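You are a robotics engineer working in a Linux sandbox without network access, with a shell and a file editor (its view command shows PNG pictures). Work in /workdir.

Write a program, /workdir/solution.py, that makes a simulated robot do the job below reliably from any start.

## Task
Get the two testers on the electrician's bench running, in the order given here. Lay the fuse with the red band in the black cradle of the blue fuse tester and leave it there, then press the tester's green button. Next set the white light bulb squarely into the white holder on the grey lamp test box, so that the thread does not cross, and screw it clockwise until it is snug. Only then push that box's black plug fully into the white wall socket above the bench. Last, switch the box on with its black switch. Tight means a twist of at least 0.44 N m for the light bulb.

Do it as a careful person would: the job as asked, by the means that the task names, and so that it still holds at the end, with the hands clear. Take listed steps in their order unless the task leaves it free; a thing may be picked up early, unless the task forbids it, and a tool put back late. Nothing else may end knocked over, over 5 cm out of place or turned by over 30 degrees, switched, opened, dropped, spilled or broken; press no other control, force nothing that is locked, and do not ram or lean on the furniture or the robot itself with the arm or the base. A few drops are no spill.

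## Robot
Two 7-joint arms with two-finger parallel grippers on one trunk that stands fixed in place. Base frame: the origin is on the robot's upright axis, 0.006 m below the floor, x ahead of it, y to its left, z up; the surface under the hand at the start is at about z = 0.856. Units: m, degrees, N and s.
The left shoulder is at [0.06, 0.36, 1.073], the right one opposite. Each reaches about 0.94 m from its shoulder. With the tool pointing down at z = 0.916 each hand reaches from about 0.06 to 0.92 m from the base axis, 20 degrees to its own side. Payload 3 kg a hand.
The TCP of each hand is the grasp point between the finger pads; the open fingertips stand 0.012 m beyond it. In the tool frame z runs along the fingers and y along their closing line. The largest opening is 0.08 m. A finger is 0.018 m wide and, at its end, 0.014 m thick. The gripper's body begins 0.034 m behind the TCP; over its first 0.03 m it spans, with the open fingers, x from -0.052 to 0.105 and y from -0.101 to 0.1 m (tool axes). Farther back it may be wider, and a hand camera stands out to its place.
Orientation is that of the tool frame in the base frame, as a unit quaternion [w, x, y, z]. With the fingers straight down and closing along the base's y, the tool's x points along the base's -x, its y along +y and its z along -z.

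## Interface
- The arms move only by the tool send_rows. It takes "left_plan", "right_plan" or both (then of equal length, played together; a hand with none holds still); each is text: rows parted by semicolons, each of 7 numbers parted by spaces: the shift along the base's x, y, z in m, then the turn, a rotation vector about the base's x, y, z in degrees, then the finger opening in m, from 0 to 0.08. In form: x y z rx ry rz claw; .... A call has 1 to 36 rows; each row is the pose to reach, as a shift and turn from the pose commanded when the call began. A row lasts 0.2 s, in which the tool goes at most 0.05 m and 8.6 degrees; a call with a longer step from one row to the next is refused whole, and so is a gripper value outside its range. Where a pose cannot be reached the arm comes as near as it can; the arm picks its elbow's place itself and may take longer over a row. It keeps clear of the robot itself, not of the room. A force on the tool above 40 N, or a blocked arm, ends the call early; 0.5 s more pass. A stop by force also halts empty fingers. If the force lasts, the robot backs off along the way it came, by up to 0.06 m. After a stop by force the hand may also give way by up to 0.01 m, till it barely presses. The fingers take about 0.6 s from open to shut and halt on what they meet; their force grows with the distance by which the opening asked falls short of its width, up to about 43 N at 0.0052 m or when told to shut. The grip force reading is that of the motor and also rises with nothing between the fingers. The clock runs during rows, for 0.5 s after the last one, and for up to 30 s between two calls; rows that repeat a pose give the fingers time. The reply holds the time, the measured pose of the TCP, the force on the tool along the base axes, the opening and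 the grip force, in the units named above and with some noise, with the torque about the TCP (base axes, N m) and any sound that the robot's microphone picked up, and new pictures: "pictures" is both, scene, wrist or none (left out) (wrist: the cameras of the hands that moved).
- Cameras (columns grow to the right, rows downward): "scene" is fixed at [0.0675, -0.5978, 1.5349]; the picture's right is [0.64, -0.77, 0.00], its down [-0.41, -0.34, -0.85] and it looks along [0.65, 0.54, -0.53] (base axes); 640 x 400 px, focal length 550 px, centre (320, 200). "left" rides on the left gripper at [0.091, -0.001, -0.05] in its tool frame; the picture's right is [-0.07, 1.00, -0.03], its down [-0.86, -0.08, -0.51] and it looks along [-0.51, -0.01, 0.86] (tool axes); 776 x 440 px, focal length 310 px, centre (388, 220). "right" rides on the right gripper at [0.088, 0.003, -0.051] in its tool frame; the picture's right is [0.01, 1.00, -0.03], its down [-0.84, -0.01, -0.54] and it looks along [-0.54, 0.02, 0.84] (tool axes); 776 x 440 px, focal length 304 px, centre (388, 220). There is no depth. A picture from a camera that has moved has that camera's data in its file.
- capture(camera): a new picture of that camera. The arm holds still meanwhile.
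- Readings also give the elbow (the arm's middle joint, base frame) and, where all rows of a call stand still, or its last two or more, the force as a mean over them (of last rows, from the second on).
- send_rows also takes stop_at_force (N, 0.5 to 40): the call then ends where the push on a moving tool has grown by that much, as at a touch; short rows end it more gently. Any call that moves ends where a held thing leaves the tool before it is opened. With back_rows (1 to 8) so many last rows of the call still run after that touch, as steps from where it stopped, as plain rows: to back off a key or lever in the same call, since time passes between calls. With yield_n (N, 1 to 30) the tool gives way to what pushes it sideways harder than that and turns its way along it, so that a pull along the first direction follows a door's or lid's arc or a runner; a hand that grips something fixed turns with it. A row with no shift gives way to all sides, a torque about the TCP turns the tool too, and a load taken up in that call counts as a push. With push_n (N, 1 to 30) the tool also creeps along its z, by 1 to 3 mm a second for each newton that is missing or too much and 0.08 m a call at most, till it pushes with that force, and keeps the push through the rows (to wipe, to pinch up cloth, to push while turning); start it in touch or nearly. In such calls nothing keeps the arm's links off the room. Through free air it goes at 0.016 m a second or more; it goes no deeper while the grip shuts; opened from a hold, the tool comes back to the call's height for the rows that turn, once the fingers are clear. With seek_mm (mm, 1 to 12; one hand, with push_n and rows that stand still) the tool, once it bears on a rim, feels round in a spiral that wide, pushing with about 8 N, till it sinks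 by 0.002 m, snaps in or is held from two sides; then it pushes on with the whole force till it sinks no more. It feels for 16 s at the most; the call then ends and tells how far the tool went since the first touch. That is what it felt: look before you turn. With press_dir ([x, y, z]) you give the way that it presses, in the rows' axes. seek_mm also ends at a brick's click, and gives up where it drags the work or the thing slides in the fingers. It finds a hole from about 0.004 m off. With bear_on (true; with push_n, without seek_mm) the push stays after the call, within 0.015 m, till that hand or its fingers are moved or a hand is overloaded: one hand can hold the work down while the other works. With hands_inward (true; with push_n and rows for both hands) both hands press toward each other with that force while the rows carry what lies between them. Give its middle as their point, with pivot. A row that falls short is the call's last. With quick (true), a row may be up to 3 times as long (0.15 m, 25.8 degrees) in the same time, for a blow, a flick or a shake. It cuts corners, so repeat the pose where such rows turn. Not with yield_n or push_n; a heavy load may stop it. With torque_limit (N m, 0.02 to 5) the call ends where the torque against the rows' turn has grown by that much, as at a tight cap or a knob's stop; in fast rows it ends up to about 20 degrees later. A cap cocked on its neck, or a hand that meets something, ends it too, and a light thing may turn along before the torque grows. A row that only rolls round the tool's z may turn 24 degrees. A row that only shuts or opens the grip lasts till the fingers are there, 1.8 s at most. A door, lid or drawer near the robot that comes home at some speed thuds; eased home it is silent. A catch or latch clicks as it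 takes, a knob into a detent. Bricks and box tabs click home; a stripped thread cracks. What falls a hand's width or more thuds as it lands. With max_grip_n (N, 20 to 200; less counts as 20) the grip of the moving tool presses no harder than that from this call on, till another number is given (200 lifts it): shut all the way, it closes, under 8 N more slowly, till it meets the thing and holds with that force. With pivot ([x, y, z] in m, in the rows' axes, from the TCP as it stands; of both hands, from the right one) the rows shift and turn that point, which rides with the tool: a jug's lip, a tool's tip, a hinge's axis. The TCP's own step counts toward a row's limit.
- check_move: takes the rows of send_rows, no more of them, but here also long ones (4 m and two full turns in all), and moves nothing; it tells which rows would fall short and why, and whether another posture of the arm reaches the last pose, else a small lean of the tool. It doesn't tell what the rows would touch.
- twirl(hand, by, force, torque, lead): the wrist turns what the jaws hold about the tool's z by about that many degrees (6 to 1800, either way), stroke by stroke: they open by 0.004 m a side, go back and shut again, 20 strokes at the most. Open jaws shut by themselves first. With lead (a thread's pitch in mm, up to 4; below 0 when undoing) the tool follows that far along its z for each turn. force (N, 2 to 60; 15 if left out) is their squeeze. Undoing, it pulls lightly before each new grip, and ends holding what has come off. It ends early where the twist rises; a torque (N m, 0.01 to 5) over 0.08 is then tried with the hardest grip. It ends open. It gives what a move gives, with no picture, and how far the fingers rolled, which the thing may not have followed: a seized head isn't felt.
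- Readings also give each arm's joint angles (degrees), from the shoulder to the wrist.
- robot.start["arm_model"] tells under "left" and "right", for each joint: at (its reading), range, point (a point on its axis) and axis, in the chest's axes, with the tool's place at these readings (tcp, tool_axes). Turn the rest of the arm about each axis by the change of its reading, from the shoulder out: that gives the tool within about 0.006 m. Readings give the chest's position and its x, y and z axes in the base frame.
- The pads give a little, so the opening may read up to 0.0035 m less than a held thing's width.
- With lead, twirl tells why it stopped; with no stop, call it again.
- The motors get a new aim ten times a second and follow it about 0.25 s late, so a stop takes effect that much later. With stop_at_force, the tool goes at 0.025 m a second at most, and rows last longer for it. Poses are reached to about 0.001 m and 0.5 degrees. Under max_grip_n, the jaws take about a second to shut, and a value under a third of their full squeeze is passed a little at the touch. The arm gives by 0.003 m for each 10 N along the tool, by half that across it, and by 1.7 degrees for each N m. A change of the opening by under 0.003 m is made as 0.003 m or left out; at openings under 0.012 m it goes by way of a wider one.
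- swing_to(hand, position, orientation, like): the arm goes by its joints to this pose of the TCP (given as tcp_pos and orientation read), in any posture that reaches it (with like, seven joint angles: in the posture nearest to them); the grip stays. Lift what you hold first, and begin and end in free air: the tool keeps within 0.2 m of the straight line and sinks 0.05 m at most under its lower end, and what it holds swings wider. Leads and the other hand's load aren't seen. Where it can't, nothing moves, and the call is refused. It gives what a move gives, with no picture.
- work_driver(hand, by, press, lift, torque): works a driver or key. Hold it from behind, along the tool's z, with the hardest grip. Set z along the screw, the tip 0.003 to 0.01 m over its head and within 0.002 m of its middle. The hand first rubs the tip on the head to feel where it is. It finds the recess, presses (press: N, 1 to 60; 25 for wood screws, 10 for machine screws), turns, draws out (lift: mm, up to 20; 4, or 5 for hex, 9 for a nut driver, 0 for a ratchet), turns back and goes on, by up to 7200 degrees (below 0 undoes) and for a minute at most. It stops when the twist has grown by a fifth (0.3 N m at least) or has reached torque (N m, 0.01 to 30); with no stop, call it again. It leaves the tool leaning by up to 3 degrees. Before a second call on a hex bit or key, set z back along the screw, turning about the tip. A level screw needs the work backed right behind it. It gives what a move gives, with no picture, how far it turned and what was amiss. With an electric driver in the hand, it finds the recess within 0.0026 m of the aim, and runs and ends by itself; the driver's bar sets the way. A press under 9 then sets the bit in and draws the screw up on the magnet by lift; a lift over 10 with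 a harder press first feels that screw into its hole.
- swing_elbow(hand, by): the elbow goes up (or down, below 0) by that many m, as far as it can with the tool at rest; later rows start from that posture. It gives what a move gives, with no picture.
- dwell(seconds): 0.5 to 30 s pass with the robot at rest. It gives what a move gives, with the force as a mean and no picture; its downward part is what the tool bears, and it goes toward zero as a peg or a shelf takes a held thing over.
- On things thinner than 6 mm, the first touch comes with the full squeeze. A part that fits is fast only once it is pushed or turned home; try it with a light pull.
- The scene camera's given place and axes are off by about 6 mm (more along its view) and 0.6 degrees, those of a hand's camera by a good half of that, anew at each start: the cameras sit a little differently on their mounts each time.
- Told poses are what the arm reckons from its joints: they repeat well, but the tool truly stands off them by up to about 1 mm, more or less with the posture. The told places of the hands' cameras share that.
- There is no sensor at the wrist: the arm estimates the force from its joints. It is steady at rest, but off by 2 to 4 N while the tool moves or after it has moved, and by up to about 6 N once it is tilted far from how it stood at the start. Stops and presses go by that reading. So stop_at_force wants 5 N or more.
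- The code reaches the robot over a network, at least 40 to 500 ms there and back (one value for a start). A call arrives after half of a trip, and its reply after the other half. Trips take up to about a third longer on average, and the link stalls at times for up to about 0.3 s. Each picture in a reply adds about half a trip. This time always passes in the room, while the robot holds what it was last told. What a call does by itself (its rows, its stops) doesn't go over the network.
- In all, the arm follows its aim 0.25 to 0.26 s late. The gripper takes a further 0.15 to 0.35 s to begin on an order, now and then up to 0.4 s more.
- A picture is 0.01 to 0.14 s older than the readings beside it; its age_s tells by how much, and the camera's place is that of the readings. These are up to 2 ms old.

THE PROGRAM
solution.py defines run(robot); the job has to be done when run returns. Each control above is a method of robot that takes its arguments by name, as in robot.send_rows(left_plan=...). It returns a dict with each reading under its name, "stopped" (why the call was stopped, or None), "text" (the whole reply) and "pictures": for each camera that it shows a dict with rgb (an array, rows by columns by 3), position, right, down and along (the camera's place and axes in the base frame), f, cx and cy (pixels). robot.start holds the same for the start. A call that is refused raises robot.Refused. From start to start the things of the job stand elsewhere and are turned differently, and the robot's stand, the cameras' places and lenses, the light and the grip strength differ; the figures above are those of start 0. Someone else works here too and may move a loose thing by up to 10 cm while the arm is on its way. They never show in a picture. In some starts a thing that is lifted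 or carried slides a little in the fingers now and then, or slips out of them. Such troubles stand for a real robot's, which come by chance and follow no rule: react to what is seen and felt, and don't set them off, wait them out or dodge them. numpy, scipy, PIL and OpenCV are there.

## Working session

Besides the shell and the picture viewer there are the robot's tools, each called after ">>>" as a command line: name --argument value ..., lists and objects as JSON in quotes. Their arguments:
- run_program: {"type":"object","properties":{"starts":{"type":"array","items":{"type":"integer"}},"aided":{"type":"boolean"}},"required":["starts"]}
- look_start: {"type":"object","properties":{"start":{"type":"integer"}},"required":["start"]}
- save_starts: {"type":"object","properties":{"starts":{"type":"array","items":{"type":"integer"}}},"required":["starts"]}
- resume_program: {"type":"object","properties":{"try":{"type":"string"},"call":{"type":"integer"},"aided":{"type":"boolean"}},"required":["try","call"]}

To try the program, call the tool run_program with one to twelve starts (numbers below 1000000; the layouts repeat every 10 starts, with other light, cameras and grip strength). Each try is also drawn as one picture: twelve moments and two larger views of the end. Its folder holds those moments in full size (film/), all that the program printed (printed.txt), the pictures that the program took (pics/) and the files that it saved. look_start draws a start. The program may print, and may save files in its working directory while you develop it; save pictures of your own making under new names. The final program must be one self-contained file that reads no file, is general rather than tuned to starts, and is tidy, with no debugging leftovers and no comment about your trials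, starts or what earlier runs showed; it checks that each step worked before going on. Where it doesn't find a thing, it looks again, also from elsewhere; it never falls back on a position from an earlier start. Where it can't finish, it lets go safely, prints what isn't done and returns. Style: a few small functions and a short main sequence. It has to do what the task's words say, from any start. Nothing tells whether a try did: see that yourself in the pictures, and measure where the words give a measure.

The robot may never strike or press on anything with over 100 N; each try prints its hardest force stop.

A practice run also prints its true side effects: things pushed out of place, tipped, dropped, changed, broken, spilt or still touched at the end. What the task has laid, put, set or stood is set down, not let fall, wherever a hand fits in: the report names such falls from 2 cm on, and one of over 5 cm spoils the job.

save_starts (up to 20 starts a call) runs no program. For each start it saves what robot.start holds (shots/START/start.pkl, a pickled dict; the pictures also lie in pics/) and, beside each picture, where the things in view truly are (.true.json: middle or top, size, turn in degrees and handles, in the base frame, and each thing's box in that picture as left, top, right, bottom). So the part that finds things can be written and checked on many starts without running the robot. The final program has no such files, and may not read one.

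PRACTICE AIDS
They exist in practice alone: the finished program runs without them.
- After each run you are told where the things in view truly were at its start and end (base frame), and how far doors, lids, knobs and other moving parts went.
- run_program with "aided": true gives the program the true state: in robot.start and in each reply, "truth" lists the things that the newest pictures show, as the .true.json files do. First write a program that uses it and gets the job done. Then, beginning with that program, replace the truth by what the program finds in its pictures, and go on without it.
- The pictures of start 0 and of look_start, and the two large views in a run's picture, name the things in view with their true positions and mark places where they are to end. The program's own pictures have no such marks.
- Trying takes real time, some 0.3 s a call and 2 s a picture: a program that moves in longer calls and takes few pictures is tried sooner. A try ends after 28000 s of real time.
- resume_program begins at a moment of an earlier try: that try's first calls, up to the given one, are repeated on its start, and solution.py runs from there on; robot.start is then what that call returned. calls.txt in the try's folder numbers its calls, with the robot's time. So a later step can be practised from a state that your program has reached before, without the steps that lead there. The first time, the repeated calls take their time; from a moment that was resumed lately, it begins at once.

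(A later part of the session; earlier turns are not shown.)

```bash
cd /workdir && cat dev/src/e_steps.py
```

```text
# ---------------------------------------------------------------- the steps

SNUG = 0.68  # N m: the twist that is asked for, and the noise of its reading on top


def find_the_bench(bench):
    """Draw both hands back, check their cameras and find the wall socket, from which the room is laid out."""
    def lookout(arm, y):
        return shift(y=y) @ rest_pose(arm) @ turn(*arm.random.uniform(-1, 1, 3) * (0, 5, 12))

    views = []
    for arm in (bench.idle, bench.arm):
        arm.move(lookout(arm, 0))
        arm.calibrate()
    for y in (-0.12, 0.05, 0.22):
        bench.arm.move(lookout(bench.arm, y))
        views.append(bench.arm.look())
    match = SOCKET.fit(views, SOCKET.guesses(views, shift(z=0.856), (0.6, -1), (1.2, 0.2)))
    if not match:
        raise Failed("the wall socket is nowhere to be seen")
    bench.frames[SOCKET], bench.ground = match.frame, raised(match.frame, -0.17)
    bench.notice([BOX, BULB, PLUG], views, place(bench.ground), 0.6)
    bench.survey(BOX, BULB, PLUG)
    bench.ground = raised(bench.locate(SOCKET, 35, 3), -0.17)


def ways_to_cradle(bench, fuse):
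    cradle = bench.frames[TESTER] @ CRADLE
    return [Option(10 * height, [raised(fuse, cradle[2, 3] + height - fuse[2, 3]),
                                 *(raised(cradle @ turn(z=end), up) for up in (height, 0.026, 0.009))])
            for end, height in product((0, 180), (0.03, 0.09))]


def lay_the_fuse(bench):
    def in_cradle():
        fuse = bench.locate(FUSE, beside=(BLUE_FUSE, YELLOW_FUSE))
        return np.all(np.abs(place(inverse(bench.frames[TESTER] @ CRADLE) @ fuse)) < (0.007, 0.011, 0.006))

    arm, errand = bench.use("left"), Errand(FUSE, FUSE_GRIPS, ways_to_cradle, 1)
    bench.locate(TESTER)
    if in_cradle():
        return
    make_way(bench, errand.plan, BULB, BULB_GRIPS, partial(open_places, thing=BULB))
    above, = errand.fetch(bench)
    insert(bench, TESTER, raised(above, -0.009), 6, 0.012)
    arm.move(raised(arm.aim, 0.001))
    let_go(bench)
    if not in_cradle():
        raise Failed("the fuse does not lie in the cradle")


def press_the_button(bench):
    if not press(bench, TESTER, UPRIGHT, [0], (10, 20, 32), "click"):
        raise Failed("the button does not click")


def box_places(bench, frames):
    """Those frames in which the box stands freely and within its cord's reach of the socket."""
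    spheres, blocks, home = BOX.surface(), bench.blocks(BOX, "bench"), bench.frames[SOCKET] @ PLUGGED
    cord = max(CORD_LENGTH, cord_span(bench.frames[BOX], home) + 0.01)
    return [box for box in frames if clearance(swept(spheres, [box]), blocks) > 0.01 and cord_span(box, home) < cord]


def plug_places(bench):
    box = bench.frames[BOX]
    cord = max(CORD_LENGTH, *(cord_span(box, end) for end in (bench.frames[PLUG], bench.frames[SOCKET] @ PLUGGED)))
    return [plug for plug in open_places(bench, PLUG, 0.14, 90) if cord_span(box, plug) < cord]


def ways_out(_, plug):
    return [Option(0, [plug @ shift(z=0.03)]), Option(0, [raised(plug, 0.03)])]


def plan_plugging(bench):
    bench.frames[BULB] = bench.frames[BOX] @ HOLDER
    Errand(PLUG, PLUG_GRIPS, ways_to_socket, 1).plan(bench)


def plan_round_the_box(bench):
    """Plan to lift the plug, to reach the socket past the bulb and to work the switch."""
    box = bench.frames[BOX]
    Errand(PLUG, ALL_PLUG_GRIPS, ways_out).plan(bench)
    bench.frames.update({BULB: box @ HOLDER, PLUG: bench.frames[SOCKET] @ PLUGGED})
    Errand(PLUG, SIDE_GRIPS, ways_out, lift=0).plan(bench)
    for spare in (0, 0.008):
        bench.frames[BOX] = bench.toward_wall(box, spare)
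        bench.arm.choose(ways_to_switch(bench.frames[BOX]), bench.blocks(), margin=bench.margin, patience=0)


def plan_all(bench):
    plan_plugging(bench)
    plan_round_the_box(bench)


def shift_the_plug(bench):
    springs = [shift(z=-0.006) @ turn(x=-45), turn(z=8), turn(z=-8)]
    make_way(bench, plan_plugging, PLUG, ALL_PLUG_GRIPS, plug_places, springs)


def nudge_the_box(plan, bench):
    """Shift the box a little from where it stood at first."""
    middle = bench.first_frames.setdefault(BOX, bench.frames[BOX]) @ shift(0.04)
    moves = sorted((move for move in lattice((-1, -1, -1), (1, 1, 1), 0.34) if length(move) < 1.1), key=length)
    frames = [middle @ shift(0.036 * x, 0.036 * y) @ turn(z=21 * z) @ shift(-0.04) for x, y, z in moves]
    make_way(bench, plan, BOX, BOX_GRIPS, partial(box_places, frames=frames))


def ways_to_tow(bench, box):
    ends = [bench.ground @ shift(x, y, 0.095) @ turn(z=yaw)
            for y, x, yaw in product((0.27, 0.23), (-0.16, -0.12), (-100, -120))]
    return [Option(cost, [low, high, above @ shift(0.15), above, end])
            for cost, (low, high, above, end), *_ in ways_down(box_places(bench, ends), bench, box)]


def tow_the_plug(bench):
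    """Draw the box well to the side of the socket, so that the plug trails behind it in the open."""
    plug = inverse(bench.frames[BOX]) @ bench.frames.pop(PLUG)
    Errand(BOX, BOX_GRIPS, ways_to_tow).fetch(bench)
    set_down(bench)
    bench.frames[PLUG], bench.first_frames = bench.frames[BOX] @ plug, {}


def make_room_at_the_box(bench):
    """Before the bulb stands in the way, shift the box and the plug for as long as the hand could not work at them."""
    bench.use("right")
    remedies = [partial(nudge_the_box, plan_all), partial(nudge_the_box, plan_round_the_box), shift_the_plug]
    for remedy in remedies + 2 * [tow_the_plug, *remedies[::-1]]:
        bench.locate(BOX)
        bench.locate(PLUG, 10, 3)
        if bench.allows(plan_all):
            return
        with suppress(*bench.mishaps):
            remedy(bench)
        recover(bench)


def ways_to_turn(_, bulb):
    return [Option(60 / stroke, [bulb, bulb @ turn(z=-stroke)]) for stroke in (70, 50, 35)]


def ways_to_holder(bench, bulb):
    seats = [stood(bulb, place(bench.frames[BOX] @ HOLDER), more) for more in range(-150, 181, 30)]
    return [Option(length(difference(bulb, seat)[1]) / 90 + way.cost,
                   [raised(bulb, seat[2, 3] + 0.035 - bulb[2, 3]), raised(seat, 0.035), raised(seat, 0.028), *way.poses])
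            for seat in seats for way in ways_to_turn(bench, seat)]


def twist(arm, start, end, press):
    """Grip the bulb, press it down and turn it toward a pose till it resists; return by how many degrees."""
    arm.move(start)
    arm.grip(0)
    arm.move(raised(start, -press))
    arm.play(line([arm.aim, raised(end, -press - 0.001)], degrees=2), torque_limit=SNUG)
    turned = length(difference(start, arm.tool)[1])
    arm.grip(0.074)
    return turned


def screw(bench, start, end):
    """Turn the bulb in strokes till it resists from the start of one. Pressing keeps the box from turning along."""
    for _ in range(20):
        turned = twist(bench.arm, start, end, 0.006 if bench.screwed else 0.001)
        bench.screwed += turned
        if turned < 7:
            break
    else:
        raise Failed("the bulb does not get snug")
    if bench.screwed < 140:
        while bench.screwed > -30:
            bench.screwed -= max(10, twist(bench.arm, end, start, -0.001))
        bench.screwed = 0
        raise Failed("the bulb's thread was crossed")


def fit_the_bulb(bench):
    bench.locate(BOX)
    arm, bulb = bench.arm, bench.locate(BULB, 15)
    if bulb[2, 2] > 0.95:
        bench.frames[BULB] = pose(place(bulb))
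    if bench.screwed:
        seat, end = Errand(BULB, BULB_GRIPS, ways_to_turn, 2, lift=0).fetch(bench)
    else:
        seat, end = Errand(BULB, BULB_GRIPS, ways_to_holder, 2).fetch(bench)
        insert(bench, BOX, seat, 6, 0.006)
    bulb = bench.frames[BULB] = pose(place(arm.aim @ inverse(arm.load[1])))
    arm.load = None
    screw(bench, arm.aim, bulb @ inverse(seat) @ end @ inverse(bulb) @ arm.aim)
    withdraw(bench, BULB)


def off_the_lever(bench, plug):
    """A plug beside the switch is first drawn away along the bench, or its cord might raise the lever."""
    lever = bench.frames[BOX] @ SWITCH
    if length(place(plug) - apply(lever, (0, -0.05, 0))) > 0.1:
        return plug
    return pose((*apply(lever, (0, -0.2, 0))[:2], plug[2, 3]), plug[:3, :3])


def ways_to_socket(bench, plug):
    home, plug, ways = bench.frames[SOCKET] @ PLUGGED, off_the_lever(bench, plug), []
    far, near, seat = (home @ shift(z=out) for out in (0.09, 0.035, 0.005))
    swivel = (heading(home[:, 0]) - heading(plug[:, 0])) % 360
    for (low, high), by, (tilt, dip) in product(ways_up(bench, plug, (0.1, 0.17)), (swivel, swivel - 360),
                                                ((0, 35), (30, 35), (60, 0))):
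        halfway = stood(plug, place(high + far) / 2, by / 2) @ turn(x=tilt)
        ways.append(Option(abs(by) / 180 + 5 * length(place(high - plug)),
                           [plug, low, high, halfway, far @ turn(x=-dip), near, seat]))
    return ways


def plug_in(bench):
    def proud():
        """By how much the plug stands out of the socket."""
        plug = inverse(bench.frames[SOCKET] @ PLUGGED) @ bench.locate(PLUG, 25, 3)
        return plug[2, 3] if length(place(plug)) < 0.02 else np.inf

    if proud() == np.inf:
        shift_the_plug(bench)
        Errand(PLUG, PLUG_GRIPS, ways_to_socket, 1).fetch(bench)
        bench.arm.sounds = ""
        insert(bench, SOCKET, bench.frames[SOCKET] @ PLUGGED, 36, 0.009)
        let_go(bench)
    if "snap" not in bench.arm.sounds or proud() > 0.003:
        if proud() < np.inf:
            press(bench, PLUG, shift(z=0.012), (-20, 20), [38], "snap")
        if proud() > 0.003:
            raise Failed("the plug is not fully in")


def ways_to_switch(box):
    """Ways to pinch the lever and raise it by turning the hand about its pivot."""
    ways = []
    for pitch, roll, twist in product(range(15, 56, 5), (0, 180), (0, -15, 15)):
        pinch = turn(x=25) @ shift(y=-0.025) @ turn(y=twist) @ turn(x=-25) @ lean(90, pitch, roll)
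        poses = [pinch @ shift(z=-0.05), *(turn(x=-up) @ pinch for up in range(0, 37, 9))]
        poses.append(shift(y=-0.04, z=0.01) @ poses[-1])
        ways.append(Option(abs(pitch - 40) / 40 + abs(twist) / 10, box @ SWITCH @ poses, 0.03))
    return ways


def switch_on(bench):
    def lit():
        bulb = place(bench.frames[BOX] @ HOLDER)
        return any(view.glows(bulb) for view in bench.look_at(bulb, 0.25, 20, 2, BULB))

    if lit():
        return
    way = bench.begin(ways_to_switch(bench.locate(BOX, 20)))
    bench.arm.feel(way.poses[1], 8)
    bench.arm.grip(0)
    bench.arm.move(*way.poses[2:-1], step=0.003, degrees=4)
    bench.arm.grip(way.opening)
    bench.arm.move(way.poses[-1], step=0.01)
    if not lit():
        raise Failed("the bulb does not light")


def persist(step, bench, attempts=5):
    """Try a step till it works; return what went wrong last if it never does."""
    for _ in range(attempts):
        try:
            recover(bench)
            return step(bench)
        except bench.mishaps as error:
            trouble = error
    return trouble


STEPS = [find_the_bench, lay_the_fuse, press_the_button, make_room_at_the_box, fit_the_bulb, plug_in, switch_on]


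def run(robot):
    bench = Bench(robot)
    for number, step in enumerate(STEPS):
        trouble = persist(step, bench)
        if trouble:
            print(f"Not done, as {trouble}:", ", ".join(left.__name__.replace("_", " ") for left in STEPS[number:]))
            break
    persist(Bench.park, bench)
```

```bash
cd /workdir && cat dev/src/b_vision.py dev/src/bb_things.py
```

```text
# ---------------------------------------------------------------- vision

LIGHT, RED, BLUE = np.eye(3)
FINGER_TIP = lattice((-0.009, 0, -0.012), (0.009, 0.014, 0.012))
FINGER_ROOT = lattice((-0.01, 0.008, -0.04), (0.01, 0.026, -0.02))


def fingers(opening, shape):
    one = shape + (0, opening / 2, 0)
    return [one, one * (1, -1, 1)]


def blur(picture, width):
    return cv2.GaussianBlur(picture, (0, 0), width)


class View:
    """A picture as three tints: brightness, red against green, and blue against yellow."""

    def __init__(self, picture, camera):
        self.camera, self.focal = camera, picture["f"]
        self.centre = np.array([picture["cx"], picture["cy"]]) - 0.5
        red, green, blue = np.moveaxis(picture["rgb"] / np.median(picture["rgb"][::4, ::4], axis=(0, 1)), 2, 0)
        light = (red + green + blue) / 3
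        colours = np.dstack([red - green, blue - (red + green) / 2]) / (light[..., None] + 0.15)
        self.tints = np.float32(np.dstack([blur(2 * np.sqrt(light), 0.6), blur(colours, 1)]))

    def project(self, points):
        local = apply(inverse(self.camera), points)
        return self.centre + self.focal * local[..., :2] / np.maximum(local[..., 2:], 0.01)

    def sample(self, pixels):
        """The tints at an n x m array of pixels; NaN where nothing is seen."""
        if pixels.size == 0:
            return np.zeros((*pixels.shape[:2], 3))
        return cv2.remap(self.tints, np.float32(pixels), None, cv2.INTER_LINEAR, borderValue=(np.nan,) * 3)

    def glows(self, middle):
        """Whether the glass round a place is bright and without any shading."""
        light = self.sample(self.project(middle + lathe([(0.014, -0.005), (0.014, 0.012)]))[None])[0] @ LIGHT
        light = light[np.isfinite(light)]
        return len(light) > 20 and light.mean() > 2.3 and light.std() < 0.01 * light.mean()

    def hide(self, points):
        cv2.fillConvexPoly(self.tints, cv2.convexHull(np.int32(self.project(points))), (np.nan,) * 3)


def part(points, tint, spacing=0.002, bare=lambda normal: True):
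    """Samples along the edges of a convex part that stands out from its surround by the tint.

    A sample holds its place, the edge's direction, the normals of the faces on either side
    (zero for a face that isn't bare), the tint and a weight.
    """
    hull, samples = ConvexHull(points), []
    normals = np.array([normal * bare(normal) for normal in hull.equations[:, :3]])
    for face, corner in product(np.flatnonzero(normals.any(1)), range(3)):
        inner, start, end = points[np.roll(hull.simplices[face], -corner)]
        normal, beyond = normals[face], normals[hull.neighbors[face, corner]]
        if normal @ beyond < 0.9999:
            along = (end - start) * np.sign(np.cross(end - start, normal) @ (start - inner))
            count = int(length(along) / spacing) + 1
            samples += [np.r_[start + (end - start) * (n + 0.5) / count, along, normal, beyond, tint,
                              length(along) / spacing / count] for n in range(count)]
    return np.array(samples)


class Match(namedtuple("Match", "evidence support frame")):
    """A fitted frame, with the sum and the share of its outline that lies on edges; true if convincing."""

    def __bool__(self):
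        return bool(self.support > 0.45 and self.evidence > 12)


def best_of(matches):
    return max(matches, key=lambda match: match.evidence)


class Shape:
    """A thing's looks: its parts, and the convex body that hides those behind it (if plain, also those before it)."""

    def __init__(self, body, main, *parts, plain=False):
        self.planes = ConvexHull(body).equations + (0, 0, 0, 0.0005)
        self.main, self.samples, self.plain = main, np.vstack([main, *parts]), plain

    def outline(self, eye, samples):
        """Those samples that show on an outline from a place, and the directions out of it."""
        sight = eye - samples[:, :3]
        front, beyond = (np.einsum("ij,ij->i", samples[:, n:n + 3], sight) > 0 for n in (6, 9))
        samples = samples[front & ~beyond]
        start, end = (points @ self.planes[:, :3].T + self.planes[:, 3] for points in (samples[:, :3], eye))
        crossing = start / (start - end + 1e-12)
        enters = np.where(start > end, crossing, -1 if self.plain else 0).max(1)
        samples = samples[enters >= np.where(start > end, 1, crossing).min(1)]
        outward = np.cross(samples[:, :3] - eye, samples[:, 3:6])
        return samples, outward / length(outward)[:, None]

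    def edges(self, frame, view, reach):
        """Look for edges up to reach pixels beside the outline.

        Gives for each sample: how its outline moves with the six freedoms of the frame,
        the edge's offset, the edge's strength (0 to 1) and the sample's weight.
        """
        camera = inverse(frame) @ view.camera
        samples, outward = self.outline(place(camera), self.samples)
        points, rays = samples[:, :3], samples[:, :3] - place(camera)
        outward /= length(outward @ camera[:3, :2])[:, None]
        motion = outward * (view.focal / (rays @ camera[:3, 2]))[:, None]
        steps = np.arange(-reach - 1.5, reach + 1.6, 0.5)
        pixels = view.project(apply(frame, points))[:, None] + steps[:, None] * (outward @ camera[:3, :2])[:, None]
        profiles = np.sum(view.sample(pixels) * samples[:, None, 12:15], 2)
        seen = np.isfinite(profiles[:, np.abs(steps) <= 2]).all(1)
        drops = profiles[seen, :-4] - profiles[seen, 4:]
        before, drop, after, steps = drops[:, :-2], drops[:, 1:-1], drops[:, 2:], steps[3:-3]
        peaks = np.where((drop > before) & (drop >= after), np.maximum(drop, 0), 0)
        offsets = steps + np.where(peaks > 0, (after - before) / (8 * drop - 4 * before - 4 * after + 1e-6), 0)
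        best = np.arange(len(drop)), np.argmax(np.tanh(peaks / 2) / (1 + (steps / reach) ** 2), 1)
        return np.c_[motion, np.cross(points, motion)][seen], offsets[best], np.minimum(peaks[best], 1), samples[seen, 15]

    def fit(self, frame, views, slack, widest=8, axes=np.eye(3)):
        """Move the frame till the outline lies on edges; slack (mm, degrees) is its freedom along the axes."""
        modes, moved = np.kron(np.eye(2), axes) * np.r_[np.divide(slack[:3], 1000), np.radians(slack[3:])], np.zeros(6)
        for reach in np.geomspace(max(widest, 8), 2, 7).round():
            motion, offsets, strengths, weights = map(
                np.concatenate, zip(*(self.edges(frame, view, reach) for view in views)))
            motion, step = motion @ modes, np.zeros(6)
            for scale in (reach, reach / 2, reach / 3):
                trust = weights * strengths / (1 + ((offsets - motion @ step) / scale) ** 2) ** 2 / 2
                step = np.linalg.solve((motion.T * trust) @ motion + np.eye(6), (motion.T * trust) @ offsets - moved)
            moved, step = moved + step, modes @ step
            frame = frame @ shift(*step[:3]) @ turn(*np.degrees(step[3:]))
        agreement = weights @ (strengths / (1 + offsets ** 4))
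        return Match(agreement - 0.35 * weights.sum(), agreement / (weights.sum() + 10), frame)


@dataclass(eq=False)
class Thing:
    name: str
    shape: Shape
    grain: float  # the step of a search for it
    rests: list  # the heights and turns in which it may lie
    slack: tuple  # how far it may be off such a rest, in mm and degrees
    bulk: list  # the corners of blocks that enclose it, in mm

    def surface(self):
        return balls(np.vstack([lattice(*MM * np.array(corners), 0.03) for corners in self.bulk]))

    def contrast(self, frame, view, offsets):
        """How well the main part stands out from its surround, with the frame shifted by each offset."""
        samples, outward = self.shape.outline(place(inverse(frame) @ view.camera), self.shape.main)
        if len(samples) == 0:
            return np.zeros(len(offsets))
        spread = np.searchsorted(np.cumsum(samples[:, 15]), np.linspace(0, 0.95, 20) * samples[:, 15].sum())
        inside, outside = (view.sample(view.project(offsets[:, None] + apply(frame, probes[spread])))
                           for probes in (samples[:, :3] + way * self.grain * outward for way in (-1, 1)))
        steps = np.tanh((inside - outside) @ samples[0, 12:15] / 2)
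        return np.where(np.isfinite(steps), steps, 0.3).mean(1)

    def guesses(self, views, ground, low, high):
        """The likeliest frames within a rectangle on the ground frame."""
        offsets = lattice((-0.06, -0.06, 0), (0.06, 0.06, 0), self.grain)
        for height, turned in self.rests:
            frames = [ground @ pose(middle) @ turned for middle in lattice((*low, height), (*high, height), 0.115)]
            scores = np.array([sum(self.contrast(frame, view, offsets) for view in views) for frame in frames])
            for tile in np.argsort(-scores.max(1))[:2 + len(frames) // 20]:
                yield pose(offsets[scores[tile].argmax()]) @ frames[tile]

    def fit(self, views, guesses):
        """The best match that one of the guessed frames leads to, whichever way round."""
        matches = []
        for frame in guesses:
            scale = max(view.focal / length(place(frame - view.camera)) for view in views)
            matches.append(self.shape.fit(frame, views, self.slack, 1.5 * self.grain * scale))
        frames = [match.frame for match in sorted(matches, key=lambda match: -match.evidence)[:4]]
        frames += [frames[0] @ turn(z=yaw) for yaw in (90, 180, 270)]
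        return best_of(self.shape.fit(frame, views, self.slack) for frame in frames)

    def fit_in_hand(self, view, tool, grip):
        """The match between the fingers: as it was gripped, unless it clearly has slid or pivoted since."""
        def likelihood(match):
            slide, pivot = difference(tool, match.frame @ grip)
            return match.support + match.evidence / 200 - 10 * length(slide) - length(pivot) / 130

        fit = partial(self.shape.fit, views=[view], axes=grip[:3, :3])
        changes = product(lattice((-0.007, 0, -0.007), (0.007, 0, 0.007), 0.007), range(-28, 29, 14))
        stayed = fit(tool @ inverse(grip), slack=(1, 0.5, 1, 0.3, 0.5, 0.3))
        moved = max((fit(tool @ pose(slide) @ turn(y=pivot) @ inverse(grip), slack=(4, 1.5, 4, 3, 5, 3), widest=20)
                     for slide, pivot in changes), key=likelihood)
        return moved if likelihood(moved) > likelihood(stayed) + 0.12 else stayed


# ---------------------------------------------------------------- the things (sizes in mm)

MM = 0.001
UPRIGHT = np.eye(4)


def rod(radius, start, end, frame=UPRIGHT, sides=24):
    return MM * apply(frame, lathe([(radius, start), (radius, end)], sides))


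def slab(low, high):
    return lattice(MM * np.array(low), MM * np.array(high))


def pads_shape():
    profile = ((-8, -5.4), (10.2, -5.4), (10.2, 9), (0, 12), (-8, 11.5))
    pads = fingers(0.08, MM * np.array([(x, y, z) for y in (0, 8.4) for x, z in profile]))
    return Shape(pads[0], *(part(pad, -8 * LIGHT) for pad in pads))


def fuse_shape(colour):
    def side(normal):
        return abs(normal[0]) < 0.5

    band, white, core = (rod(radius, -end, end, turn(y=90), 8) for radius, end in ((9.4, 3.2), (9.1, 14.9), (9, 23)))
    whole = MM * apply(turn(y=90), lathe([(7.8, -25), (9.3, -23), (9.3, 23), (7.8, 25)], 8))
    return Shape(core, part(band, colour, 0.001, side), part(white, 8 * LIGHT, 0.003, side), part(whole, 25 * BLUE, 0.003))


def tester_shape():
    case = MM * rounded((-124, -19, -50), (33, 111, -9), 8)
    brass = (slab((-101.5, y, -5.5), (-68.5, y + 17.7, -5.3)) for y in (17.15, 57.15))
    return Shape(case, part(case, 4 * BLUE, 0.005), part(rod(9, -6, -1, shift(-1.5)), -5 * RED - 2 * BLUE),
                 part(slab((-15, 24, -8), (15, 94.4, -7.8)), 4 * LIGHT),
                 *(part(contact, 3 * LIGHT - 3 * BLUE) for contact in brass))


def bulb_shape():
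    glass = MM * lathe([(14, -55.5), (29.5, -19.9), (30.2, -0.9), (21.5, 18.2), (9.5, 25)])
    return Shape(glass, part(glass, 6 * LIGHT + 12 * BLUE), part(rod(13, -79.5, -55.5), -10 * LIGHT))


def box_shape():
    case = MM * rounded((-60, -70, -95), (140, 70, -25), 6.5)
    return Shape(case, part(case, 30 * BLUE, 0.006), part(rod(20, -25, 0), 10 * LIGHT),
                 part(rod(15.1, -0.2, 0), -6 * LIGHT), part(slab((79.4, -71, -75), (100.6, -70, -45)), -10 * LIGHT))


def plug_shape():
    body, outlet = MM * rounded((-18, -20, -12), (18, 20, 12), 6.4), shift(z=1.8) @ turn(x=90)
    return Shape(body, part(body, -8 * LIGHT), part(rod(5.25, 20, 34.3, outlet), -8 * LIGHT, 0.001),
                 part(rod(3, 34.3, 42, outlet), -8 * LIGHT, bare=lambda normal: abs(normal[1]) < 0.5), plain=True)


def socket_shape():
    plate = slab((0, -41.5, -41.5), (6.9, 41.5, 41.5))
    holes = (rod(2.75, 0, 0.3, shift(y=y, z=-0.4) @ turn(y=90)) for y in (-9.5, 9.5))
    return Shape(plate, part(plate, 8 * LIGHT, 0.004), part(rod(24.1, 0, 0.3, turn(y=90)), 8 * LIGHT, 0.006),
                 *(part(hole, -5 * LIGHT, 0.0006) for hole in holes))


def rests(height, step, tilt=UPRIGHT, span=360):
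    return [(height, turn(z=yaw) @ tilt) for yaw in range(0, span, step)]


PADS = pads_shape()
SOCKET = Thing("wall socket", socket_shape(), 0.015, [(0.17, turn(z=yaw)) for yaw in (-10, 0, 10)],
               (30, 30, 15, 0, 0, 10), [((0, -42, -42), (42, 42, 42))])
FUSE, BLUE_FUSE, YELLOW_FUSE = (
    Thing(name + " fuse", fuse_shape(colour), 0.0033, rests(0.009, 30, span=180) + rests(0.051, 30, span=180),
          (10, 10, 4, 0, 3, 20), [((-25, -9, -9), (25, 9, 9))])
    for name, colour in (("red", 4 * RED + 2 * BLUE), ("blue", 3 * BLUE), ("yellow", -3 * BLUE - 2 * RED)))
TESTER = Thing("fuse tester", tester_shape(), 0.015, rests(0.05, 20), (10, 10, 3, 0, 0, 20),
               [((-125, -20, -50), (35, 112, -9)), ((-108, 11, -9), (-62, 81, 1)), ((-10, -10, -9), (10, 10, 0))])
BULB = Thing("bulb", bulb_shape(), 0.008, rests(0.08, 360) + rests(0.153, 360) + rests(0.033, 30, turn(x=78)),
             (10, 10, 10, 10, 10, 0),
             [((-18, -18, 10), (18, 18, 25)), ((-27, -27, -40), (27, 27, 10)), ((-13, -13, -80), (13, 13, -40))])
BOX = Thing("lamp test box", box_shape(), 0.015, rests(0.095, 15), (10, 10, 3, 0, 0, 20),
            [((-60, -70, -95), (140, 70, -25)), ((-19, -19, -25), (19, 19, 0))])
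PLUG = Thing("plug", plug_shape(), 0.007,
             [rest for tilt in (0, 35, -30, -60) for rest in rests(0.031 - abs(tilt) / 8000, 30, turn(x=tilt))]
             + rests(0.17, 360, turn(y=-90) @ turn(z=-90)),
             (10, 10, 3, 10, 10, 20), [((-17, -19, -12), (17, 19, 12)), ((-12, -2, -31), (12, 2, -12))])

CRADLE = shift(-0.085, 0.046, 0.001) @ turn(z=90)  # the fuse's place, from the tester's button
HOLDER = shift(z=0.06)  # the bulb's place before it is turned, from the holder's mouth
SWITCH = shift(0.09, -0.07, -0.06)  # the lever's pivot, from the holder's mouth
CORD = (0.16, 0, -0.07)  # where the cord leaves the box, from the holder's mouth
CORD_LENGTH = 0.255  # as far as the cord surely reaches between its stiff ends
PLUGGED = shift(-0.012) @ turn(y=-90) @ turn(z=-90)  # the plug's place with its cord down, from the socket
```

```bash
cd /workdir && cat dev/plan.py && cat dev/dbg.py dev/dbg2.py dev/nofuse.py dev/sub.py dev/lg dev/replay.py
```

```text
"""offline planner test: python3 dev/plan.py STEP[,STEP] START|rN ...   (kinematic fake robot, true frames)"""
import sys,time; sys.path.insert(0,'/workdir/dev')
import os; os.environ['OMP_NUM_THREADS']=os.environ['OPENBLAS_NUM_THREADS']='1'
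from common import *
for _f in ('a','b','bb','c','d','e'): exec(open(glob.glob('/workdir/dev/src/%s_*'%_f)[0]).read())
def layouts():
    if os.path.exists('/workdir/dev/layouts.pkl'): return pickle.load(open('/workdir/dev/layouts.pkl','rb'))
    out={}
    for d in glob.glob('/workdir/runs/015*'):
        T=pickle.load(open(d+'/log.pkl','rb'))[-1]['truth']; t=T['lamp test box socket']
        G=pose(t['centre'])@turn(z=t['yaw']+90)@shift(-.011,0,-.17); z=G[2,3]; F={}
        t=T['red fuse']; F['FUSE']=pose(t['centre'])@turn(z=t['yaw'])
        for c in('blue','yellow'): t=T[c+' fuse']; F[c.upper()+'_FUSE']=pose(t['centre'])@turn(z=t['yaw'])
        t=T['fuse cradle']; F['TESTER']=pose(t['top'])@turn(z=t['yaw']+90)@shift(.085,-.046,.008)
        t=T['light bulb']; F['BULB']=shift(*t['centre'][:2],z+.08)
        t=T['lamp test box']; F['BOX']=pose(t['centre'])@turn(z=t['yaw'])@shift(-.04,0,.0475)
        t=T['lamp test box plug']; F['PLUG']=pose(t['centre'])@turn(z=t['yaw'])@shift(z=.0095)
        out[int(d.split('start')[1])%10]={k:inverse(G)@v for k,v in F.items()}
    pickle.dump(out,open('/workdir/dev/layouts.pkl','wb')); return out
LAY=layouts()
def case(name):
    if name[0]!='r':
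        t=truth(name)['lamp test box socket']; F=dict(LAY[int(name)%10])
        return pose(t['centre'])@turn(z=t['yaw']+90)@shift(-.011,0,-.17),F
    r=np.random.default_rng(int(name[1:])); u=r.uniform; yaw=u(-7,7)
    G=shift(u(.79,.92)+yaw*.008,u(-.47,-.36)+yaw*.016,u(.84,.865))@turn(z=yaw); F=dict(LAY[r.integers(10)])
    while True:
        B=shift(u(-.21,-.07),u(.03,.33),.095)@turn(z=u(-180,180) if os.environ.get('ANY') else u(-185,15))@shift(-.04); c=apply(B,lattice((-.06,-.07,0),(.14,.07,0)))
        if c[:,0].max()>.035 or c[:,0].min()<-.315 or c[:,1].max()>.44: continue
        bl=[(B,*MM*np.array(BOX.bulk[0]))]; ex=apply(B,(.14,0,-.064))
        P=shift(u(-.24,-.02) if u()<.5 else u(-.045,-.02),u(-.2,.3),.031)@turn(z=u(-180,180))@turn(x=r.choice([0,0,u(-20,20)]))
        if clearance(balls([place(P)]),bl)<.045 or not .08<length(place(P)-ex)<.32: continue
        U=shift(u(-.3,-.05),u(-.1,.45),.08)
        if clearance(balls([place(U)-(0,0,.03)]),bl)<.06 or length(place(U-P)[:2])<.09: continue
        F.update(BOX=B,PLUG=P,BULB=U); return G,F
class Fake:
    class Refused(Exception): pass
    def __init__(s):
        s.start=load(0); s.r={k:v for k,v in s.start.items() if k!='pictures'}; s.n=0
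        s.ch={d:Chain(s.start['arm_model'][d],pose(s.start['chest position'])) for d in('left','right')}; s.cmd={d:s.ch[d].forward([np.radians(s.r[d+'_joint angles'])])[7,0] for d in s.ch}
        for d in s.ch: s.put(d,np.radians(s.r[d+'_joint angles']))
        s.start=dict(s.r)
    def put(s,d,q,stopped=None):
        T=s.ch[d].forward([q])[7,0]; x,y,z,w=Rotation.from_matrix(T[:3,:3]).as_quat(); s.n+=1
        s.r.update({d+'_joint angles':np.degrees(q),d+'_tcp_pos':place(T),d+'_orientation':[w,x,y,z],'stopped':stopped,'heard':'click snap'}); return s.r
    def swing_to(s,hand,position,orientation,like): s.cmd[hand]=s.ch[hand].forward([np.radians(like)])[7,0]; return s.put(hand,np.radians(like))
    def send_rows(s,**k):
        d='left' if 'left_plan' in k else 'right'; q=np.radians(s.r[d+'_joint angles']); C=s.cmd[d]
        for row in k[d+'_plan'].split(';'):
            v=np.array(row.split(),float); s.cmd[d]=pose(place(C)+v[:3],(turn(*v[3:6])@C)[:3,:3]); (n,),ok=s.ch[d].solve(s.cmd[d],q[None])
            if not ok.all(): say('SHORT')
            else: q=n
        s.r[d+'_gripper_width']=v[6] or s.w
        return s.put(d,q)
class Done(Exception): pass
OUT=[]
def say(*a): OUT.append(' '.join(map(str,a)))
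class V:
    def __init__(s,arm): s.camera=arm.tool@pose(CAMERA)
    def glows(s,m): return any("o30" in o for o in OUT)
Arm.look=lambda a:V(a)
def _tool(T): return '%.0f/%.0f/%+.1f'%(heading(T[:,2]) if T[2,2]>-.999 else heading(-T[:,0]),angle(T[:3,2],(0,0,-1)),T[2,0])
_choose=Arm.choose
def choose(arm,options,blocks,*a,**k):
    t=time.time(); o,q=_choose(arm,options,blocks,*a,**k)
    if len(o.poses)>1 and not k.get('from_here') and 'patience' not in k: say('[c%.1f %s>%s gap%.0f o%.0f n%d %.0fs]'%(o.cost,_tool(o.poses[1]),_tool(o.poses[-1]),1000*hand_clearance(line([o.poses[0],*o.poses]),o.opening,blocks),1000*o.opening,len(o.poses),time.time()-t)); LAST.append((arm,o,q,blocks))
    return o,q
Arm.choose=choose; LAST=[]
TRUE={}
def _fit(thing,views,guesses): return Match(100,.9,TRUE[thing])
Thing.fit=_fit; Thing.guesses=lambda t,*a:[TRUE[t]]
Bench.confirm=lambda b,t,v:b.frames[t]
def check_load(arm): return Match(99,1,arm.tool@inverse(arm.load[1])),None
def insert(*a): raise Done
_let=let_go
def let_go(bench):
    arm=bench.arm; t=arm.load[0]; F=arm.tool@inverse(arm.load[1]); F[2,3]=bench.ground[2,3]+t.rests[0][0]; arm.move(F@arm.load[1])
    if t is BOX and length(place(F-TRUE[t]))>.06: R=inverse(TRUE[t])@TRUE[PLUG]; R[0,3]+=.04; TRUE[PLUG]=F@R@shift(z=-.007)@turn(x=-45)
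    TRUE[t]=F; F=inverse(bench.ground)@F; say('put',t.name,place(F)[:2].round(2),'%.0f'%heading(F[:,0])); _let(bench)
def everything(b):
    make_room_at_the_box(b); r=b.arm.robot
    for f,w,t,F in((fit_the_bulb,.057,BULB,TRUE[BOX]@HOLDER),(plug_in,.04,PLUG,TRUE[SOCKET]@PLUGGED)):
        r.w=w
        try: f(b)
        except Done: b.arm.load=None; withdraw(b,t); TRUE[t]=b.frames[t]=F
    r.w=.013; switch_on(b)
def test(name,step):
    G,F=case(name); robot=Fake(); b=Bench(robot); b.ground=G; OUT.clear(); LAST.clear()
    TRUE.update({globals()[k]:G@v for k,v in F.items()}); TRUE[SOCKET]=G@shift(z=.17)
    if step in('plug','switch'): TRUE[BULB]=TRUE[BOX]@HOLDER
    if step=='switch': TRUE[PLUG]=TRUE[SOCKET]@PLUGGED
    r=np.random.default_rng(abs(int(name.lstrip('r'))))
    if step=='lying': h,t=BULB.rests[1+r.integers(12)]; TRUE[BULB]=raised(pose(place(TRUE[BULB])),h-.08)@t
    if step.startswith('moved'):
        r=np.random.default_rng([int(name.lstrip('r')),int(step[5:])]); step='fuse'; b.frames=dict(TRUE); bl=b.blocks(FUSE,'bench')
        while True:
            M=pose(apply(turn(z=r.uniform(0,360)),(r.uniform(.04,.1),0,0)))@TRUE[FUSE]@turn(z=r.uniform(-40,40))
            if clearance(balls(apply(M,lattice((-.025,-.009,0),(.025,.009,0),.01))),bl)>.008 and (inverse(G)@M)[0,3]>-.56: break
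        TRUE[FUSE]=M; M=inverse(G)@M; say('fuse',place(M)[:2].round(3),'%.0f'%heading(M[:,0]))
    b.frames=dict(TRUE); robot.w=dict(fuse=.0155,bulb=.057,lying=.057,plug=.04,switch=.013,button=0,room=.04,all=.04)[step]
    for a in(b.arm,b.idle): a.move(rest_pose(a))
    if step=='button': b.use('left')
    f=dict(fuse=lay_the_fuse,button=press_the_button,bulb=fit_the_bulb,lying=fit_the_bulb,plug=plug_in,switch=switch_on,room=make_room_at_the_box,all=everything)[step]
    def g(b):
        try: f(b)
        except Failed as e: say('FAILED:',e); raise
    t=time.time()
    try: ok=not persist(g,b,int(os.environ.get('A',1)))
    except Done: ok=True
    d=lambda k:'%s(%.2f,%.2f,%.0f)'%(k.lower(),*place(F[k])[:2],heading(F[k][:,0]))
    print('ok ' if ok else 'BAD',name,step,*(map(d,('BOX','PLUG','BULB')) if not ok or os.environ.get('V') else ()),*OUT,'calls',robot.n,'%.0fs'%(time.time()-t),flush=True); return b
if __name__=='__main__':
    for step in sys.argv[1].split(','):
        for n in sys.argv[2:]: test(n,step)

# ---- debug hooks (development only)
import pickle, builtins, time
np.set_printoptions(precision=4,suppress=True,linewidth=200)
LOG=[]; TRUTH={}
def log(*a):
    with open('log.txt','a') as f: builtins.print(*a,file=f)
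class Spy:
    def __init__(s,robot):
        s.r=robot; s.start=robot.start; s.Refused=robot.Refused; s.n=0; s.last=robot.start; s.tag=''
        s.truth(robot.start)
        if 'arm_model' not in s.start: s.start['arm_model']=pickle.load(open('/workdir/shots/0/start.pkl','rb'))['arm_model']
        for c,p in robot.start.get('pictures',{}).items(): s.keep(c,p)
    def truth(s,r):
        for t in r.get('truth') or []: TRUTH[t['name']]=t
    def keep(s,c,p):
        e=dict(p); e.update(side=c,tag=f'{s.n} {s.tag}',truth=dict(TRUTH),reply={k:v for k,v in s.last.items() if k not in('pictures','truth','text')}); LOG.append(e)
    def __getattr__(s,name):
        def call(**kw):
            s.n+=1
            try: r=getattr(s.r,name)(**kw)
            except s.Refused as e: log(s.n,name,'REFUSED',e,kw if name!='send_rows' else ''); raise
            s.truth(r)
            if 't' in r: s.last=r
            for c,p in r.get('pictures',{}).items(): s.keep(c,p); log(f'.{s.n} picture {len(LOG)-1}')
            if 't' in r:
                side=kw.get('hand') or ('left' if 'left_plan' in kw else 'right')
                q=np.array(r[side+'_joint angles'])
                lim={k:v for k,v in kw.items() if k not in('left_plan','right_plan','hand','position','orientation','like')}
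                log(('!' if r['stopped'] or r.get('heard') else '.')+str(s.n),name,side[0],'t',r['t'],r[side+'_tcp_pos'],'F',r[side+'_contact_force'],'M',r[side+'_moment'],'w',r[side+'_gripper_width'],'q',q.round().astype(int).tolist(),
                    'dq %.1f'%np.abs(q-kw['like']).max() if 'like' in kw else '',lim or '',r.get('heard',''),(r['stopped'] or '')[:130])
            return r
        return call
_run=run
def run(robot):
    global SPY
    SPY=Spy(robot); t=time.process_time()
    try: _run(SPY)
    finally:
        pickle.dump(LOG,open('log.pkl','wb')); log('cpu',round(time.process_time()-t),'pictures',len(LOG))

# ---- more debug hooks: errors against the truth
def _true(name):
    T=TRUTH
    try:
        if name.endswith(' fuse'): t=T[name]; return np.array(t['centre']),t
        if name=='fuse tester': t=T['fuse cradle']; return apply(pose(t['top'])@turn(z=t['yaw']+90),(.085,-.046,.008)),t
        if name=='bulb': t=T['light bulb']; return np.array(t['centre']),t
        if name=='lamp test box': t=T['lamp test box']; return apply(pose(t['centre'])@turn(z=t['yaw']),(-.04,0,.0475)),t
        if name=='plug': t=T['lamp test box plug']; return np.array(t['centre']),t
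        if name=='wall socket': t=T['lamp test box socket']; return apply(pose(t['centre'])@turn(z=t['yaw']+90),(-.011,0,0)),t
    except KeyError: pass
    return None,None
def _err(thing,F):
    p,t=_true(thing.name); c=apply(F,{'bulb':(0,0,-.0265),'plug':(0,0,-.0095)}.get(thing.name,(0,0,0)))
    s='yaw %.0f tilt %.1f'%(heading(F[:,0]),angle(F[:3,2],(0,0,1)))
    return f'{c.round(3)} {s}' if p is None else f'err {((c-p)*1000).round(1)} {s} (true {t["yaw"]:.0f} {t.get("tilt")})'
FITS=[]; _last=[None]
def _wrap(owner,name,after=None,before=None):
    f=owner[name] if isinstance(owner,dict) else getattr(owner,name)
    def g(*a,**k):
        if before: before(*a,**k)
        r=f(*a,**k)
        if after: after(r,*a,**k)
        return r
    g.__name__=f.__name__; g.__doc__=f.__doc__
    if isinstance(owner,dict): owner[name]=g
    else: setattr(owner,name,g)
_G=globals()
def _m(): m=_last[0]; return 'sup %.2f ev %.0f'%(m.support,m.evidence)
def _note(kind,thing,F,n=1):
    FITS.append((kind,thing.name,F,[(len(LOG)-n+i,_cams[len(LOG)-n+i]) for i in range(n)])); log(f'#{len(FITS)-1} [{SPY.n}]',kind,thing.name,_m(),_err(thing,F))
_cams={}
def _tool(T): return 'head %.0f lean %.0f xz %.1f'%(heading(T[:,2]) if T[2,2]>-.999 else heading(-T[:,0]),angle(T[:3,2],(0,0,-1)),T[2,0])
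_wrap(Arm,'picture',lambda v,a:_cams.__setitem__(len(LOG)-1,v.camera))
_wrap(Shape,'fit',lambda r,*a,**k:_last.__setitem__(0,r))
_wrap(_G,'best_of',lambda r,*a:_last.__setitem__(0,r))
_wrap(Arm,'calibrate',lambda r,a:log('# calib',a.side,_m(),(place(a.mount_error)*1000).round(1)))
_wrap(Thing,'fit',lambda r,t,v,g:_note('fit',t,r.frame,len(v)))
_confirm=Bench.confirm
def _c(b,t,v):
    try: return _confirm(b,t,v)
    finally: _note('confirm',t,_last[0].frame)
Bench.confirm=_c
_grip=[None]
def _held(r,arm):
    t,grip=arm.load[0],_grip[0]; _last[0]=r[0]
    _note('held',t,_last[0].frame); mv,sp=difference(inverse(grip),inverse(arm.tool)@_last[0].frame); log('#    slide',(mv*1000).round(1),sp.round(1),'w',arm.width)
_wrap(_G,'check_load',_held,lambda arm:_grip.__setitem__(0,arm.load[1]))
_wrap(_G,'twist',lambda r,*a:log('# twisted %.0f'%r))
def _glow(r,v,m):
    l=v.sample(v.project(m+lathe([(0.014,-0.005),(0.014,0.012)]))[None])[0]@LIGHT; l=l[np.isfinite(l)]; log('# glows',r,len(l),'%.2f %.3f'%(l.mean(),l.std()/l.mean()))
_wrap(View,'glows',_glow)
def _chosen(r,arm,options,blocks,*a,**k):
    o=r[0]
    if len(o.poses)>1 and 'patience' not in k: log('# chose of',len(options),'cost %.1f'%o.cost,_tool(o.poses[1]),'->',_tool(o.poses[-1]),'gap %.0f'%(1000*hand_clearance(line([o.poses[0],*o.poses]),o.opening,blocks)),'open %.3f'%o.opening)
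_wrap(Arm,'choose',_chosen)
for _n in ('find_the_bench','lay_the_fuse','press_the_button','fit_the_bulb','make_room_at_the_box','set_down','plug_in','switch_on'):
    if _n in _G: _wrap(_G,_n,before=lambda *a,_n=_n,**k:(log('##',_n,'call',SPY.n,'cpu %.0f'%time.process_time()),setattr(SPY,'tag',_n)))
STEPS=[_G[s.__name__] for s in STEPS]
_quiet=[0]
_wrap(Bench,'allows',lambda r,*a:(_quiet.__setitem__(0,0),log('. allows',r)),lambda *a:_quiet.__setitem__(0,1))
_wrap(Failed,'__init__',before=lambda s,*a:_quiet[0] or log('#! FAILED',*a))
_run2=run
def run(robot):
    try: _run2(robot)
    finally: pickle.dump(FITS,open('fits.pkl','wb'))

STEPS=[s for s in STEPS if s not in (lay_the_fuse,press_the_button)]

def sub(f,a,b):
    import glob
    p,=glob.glob('/workdir/dev/src/'+f+'_*'); s=open(p).read(); assert s.count(a)==1,(f,a,s.count(a)); open(p,'w').write(s.replace(a,b))
def redef(f,name,text):
    """replace a top-level def or a method (text given with its indentation)"""
    import glob,re
    p,=glob.glob('/workdir/dev/src/'+f+'_*'); s=open(p).read()
    m,=re.finditer(r'^( *)def %s\('%name,s,re.M); ind=len(m.group(1))
    e=re.compile(r'\n+(?= {0,%d}\S)|\n*\Z'%ind).search(s,m.end())
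    open(p,'w').write(s[:m.start()]+text.strip('\n')+s[e.start():] if text else s[:m.start()]+s[e.end():])
#!/bin/bash
# usage: [A=from-pattern] dev/lg RUNPREFIX [grep pattern]
for d in /workdir/runs/$1*; do echo "=== ${d##*/}"; sed -n "/${A:-.}/,\$p" $d/log.txt | grep -E "${2:-^[^.]}" | sed 's/ q \[[^]]*\]//; s/send_rows //; s/  */ /g; s/lamp test //; s/stopped in row.*//; s/stop_at_//; s/head //g; s/ lean /\//g; s/ xz /\//g; s/\[ /[/g; s/ \]/]/g' | cut -c1-${W:-150}; done
"""bench state of a run at a fit index, and reasons why options fail"""
import sys; sys.path.insert(0,'/workdir/dev')
import plan
from plan import *
from collections import Counter
def state(run,n):
    d=glob.glob('/workdir/runs/%s*'%run)[0]; F=pickle.load(open(d+'/fits.pkl','rb')); L=pickle.load(open(d+'/log.pkl','rb'))
    TH={t.name:t for t in vars(plan).values() if isinstance(t,Thing)}; b=Bench(Fake())
    for kind,name,fr,V in F[:n+1]:
        if kind=='fit' and 'yellow' not in name and 'blue' not in name: b.frames[TH[name]]=fr
        if kind=='fit' and name=='wall socket': b.ground=raised(fr,-.17)
    r=L[V[-1][0]]['reply']
    for a in(b.arm,b.idle): a.read(r,UPRIGHT)
    TRUE.update(b.frames); return b,F
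def names(blocks):
    return [([k for k,c in FURNITURE.items() if np.allclose(c[0],lo)]+[t.name for t in TRUE for c in t.bulk if np.allclose(MM*np.array(c[0]),lo)]+['robot'])[0] for f,lo,hi in blocks]
def reasons(arm,O,blocks,here=False,top=12):
    ex={}; N=names(blocks)
    for o in O:
        path=line([arm.tool if here else o.poses[0],*o.poses]); g=hand_clearance(o.poses,o.opening,blocks)
        if g>-.005: g=hand_clearance(path,o.opening,blocks)
        if g<-.005 and not here: continue
        key='%s>%s'%(plan._tool(o.poses[1]),plan._tool(o.poses[-1]))
        if g<.003: k='hand %s %.0f'%(N[np.argmin([hand_clearance(path,o.opening,[b]) for b in blocks])],g*1000)
        else:
            S,ok=arm.chain.solve(o.poses[0],SEED_POSTURES); S=[arm.joints] if here else S[ok]
            for n in range(2,len(o.poses)+1):
                P=arm.chain.follow(line([path[0],*o.poses[:n]]),S) if len(S) else []
                if not len(P): break
            if not len(P): k='lost%d'%(n-1) if len(S) else 'unreach'
            else:
                c=np.array([[clearance(arm.chain.limbs(p),[b]) for b in blocks] for p in P]); i=c.min(1).argmax()
                k='%s %d/%d limb %s %.0f gap %.0f'%('OK' if c[i].min()>.005 else 'no',(c.min(1)>.005).sum(),len(P),N[c[i].argmin()],c[i].min()*1000,g*1000)
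        ex.setdefault(key,Counter())[k]+=1
    for k,v in sorted(ex.items(),key=lambda e:-sum(s[:2] in('OK','no') for s in e[1]))[:top]: print(' ',k,dict(v.most_common(5)))
def fresh(name):
    G,F=case(name); b=Bench(Fake()); b.ground=G; TRUE.update({vars(plan)[k]:G@v for k,v in F.items()}); TRUE[SOCKET]=G@shift(z=.17); b.frames=dict(TRUE)
    for a in(b.arm,b.idle): a.move(rest_pose(a))
    return b
def show(b,n,f): f=inverse(b.ground)@f; print(n,place(f).round(3),'yaw %.0f tilt %.0f top->%.0f'%(heading(f[:,0]),angle(f[:3,2],(0,0,1)),heading(f[:,2])))
```

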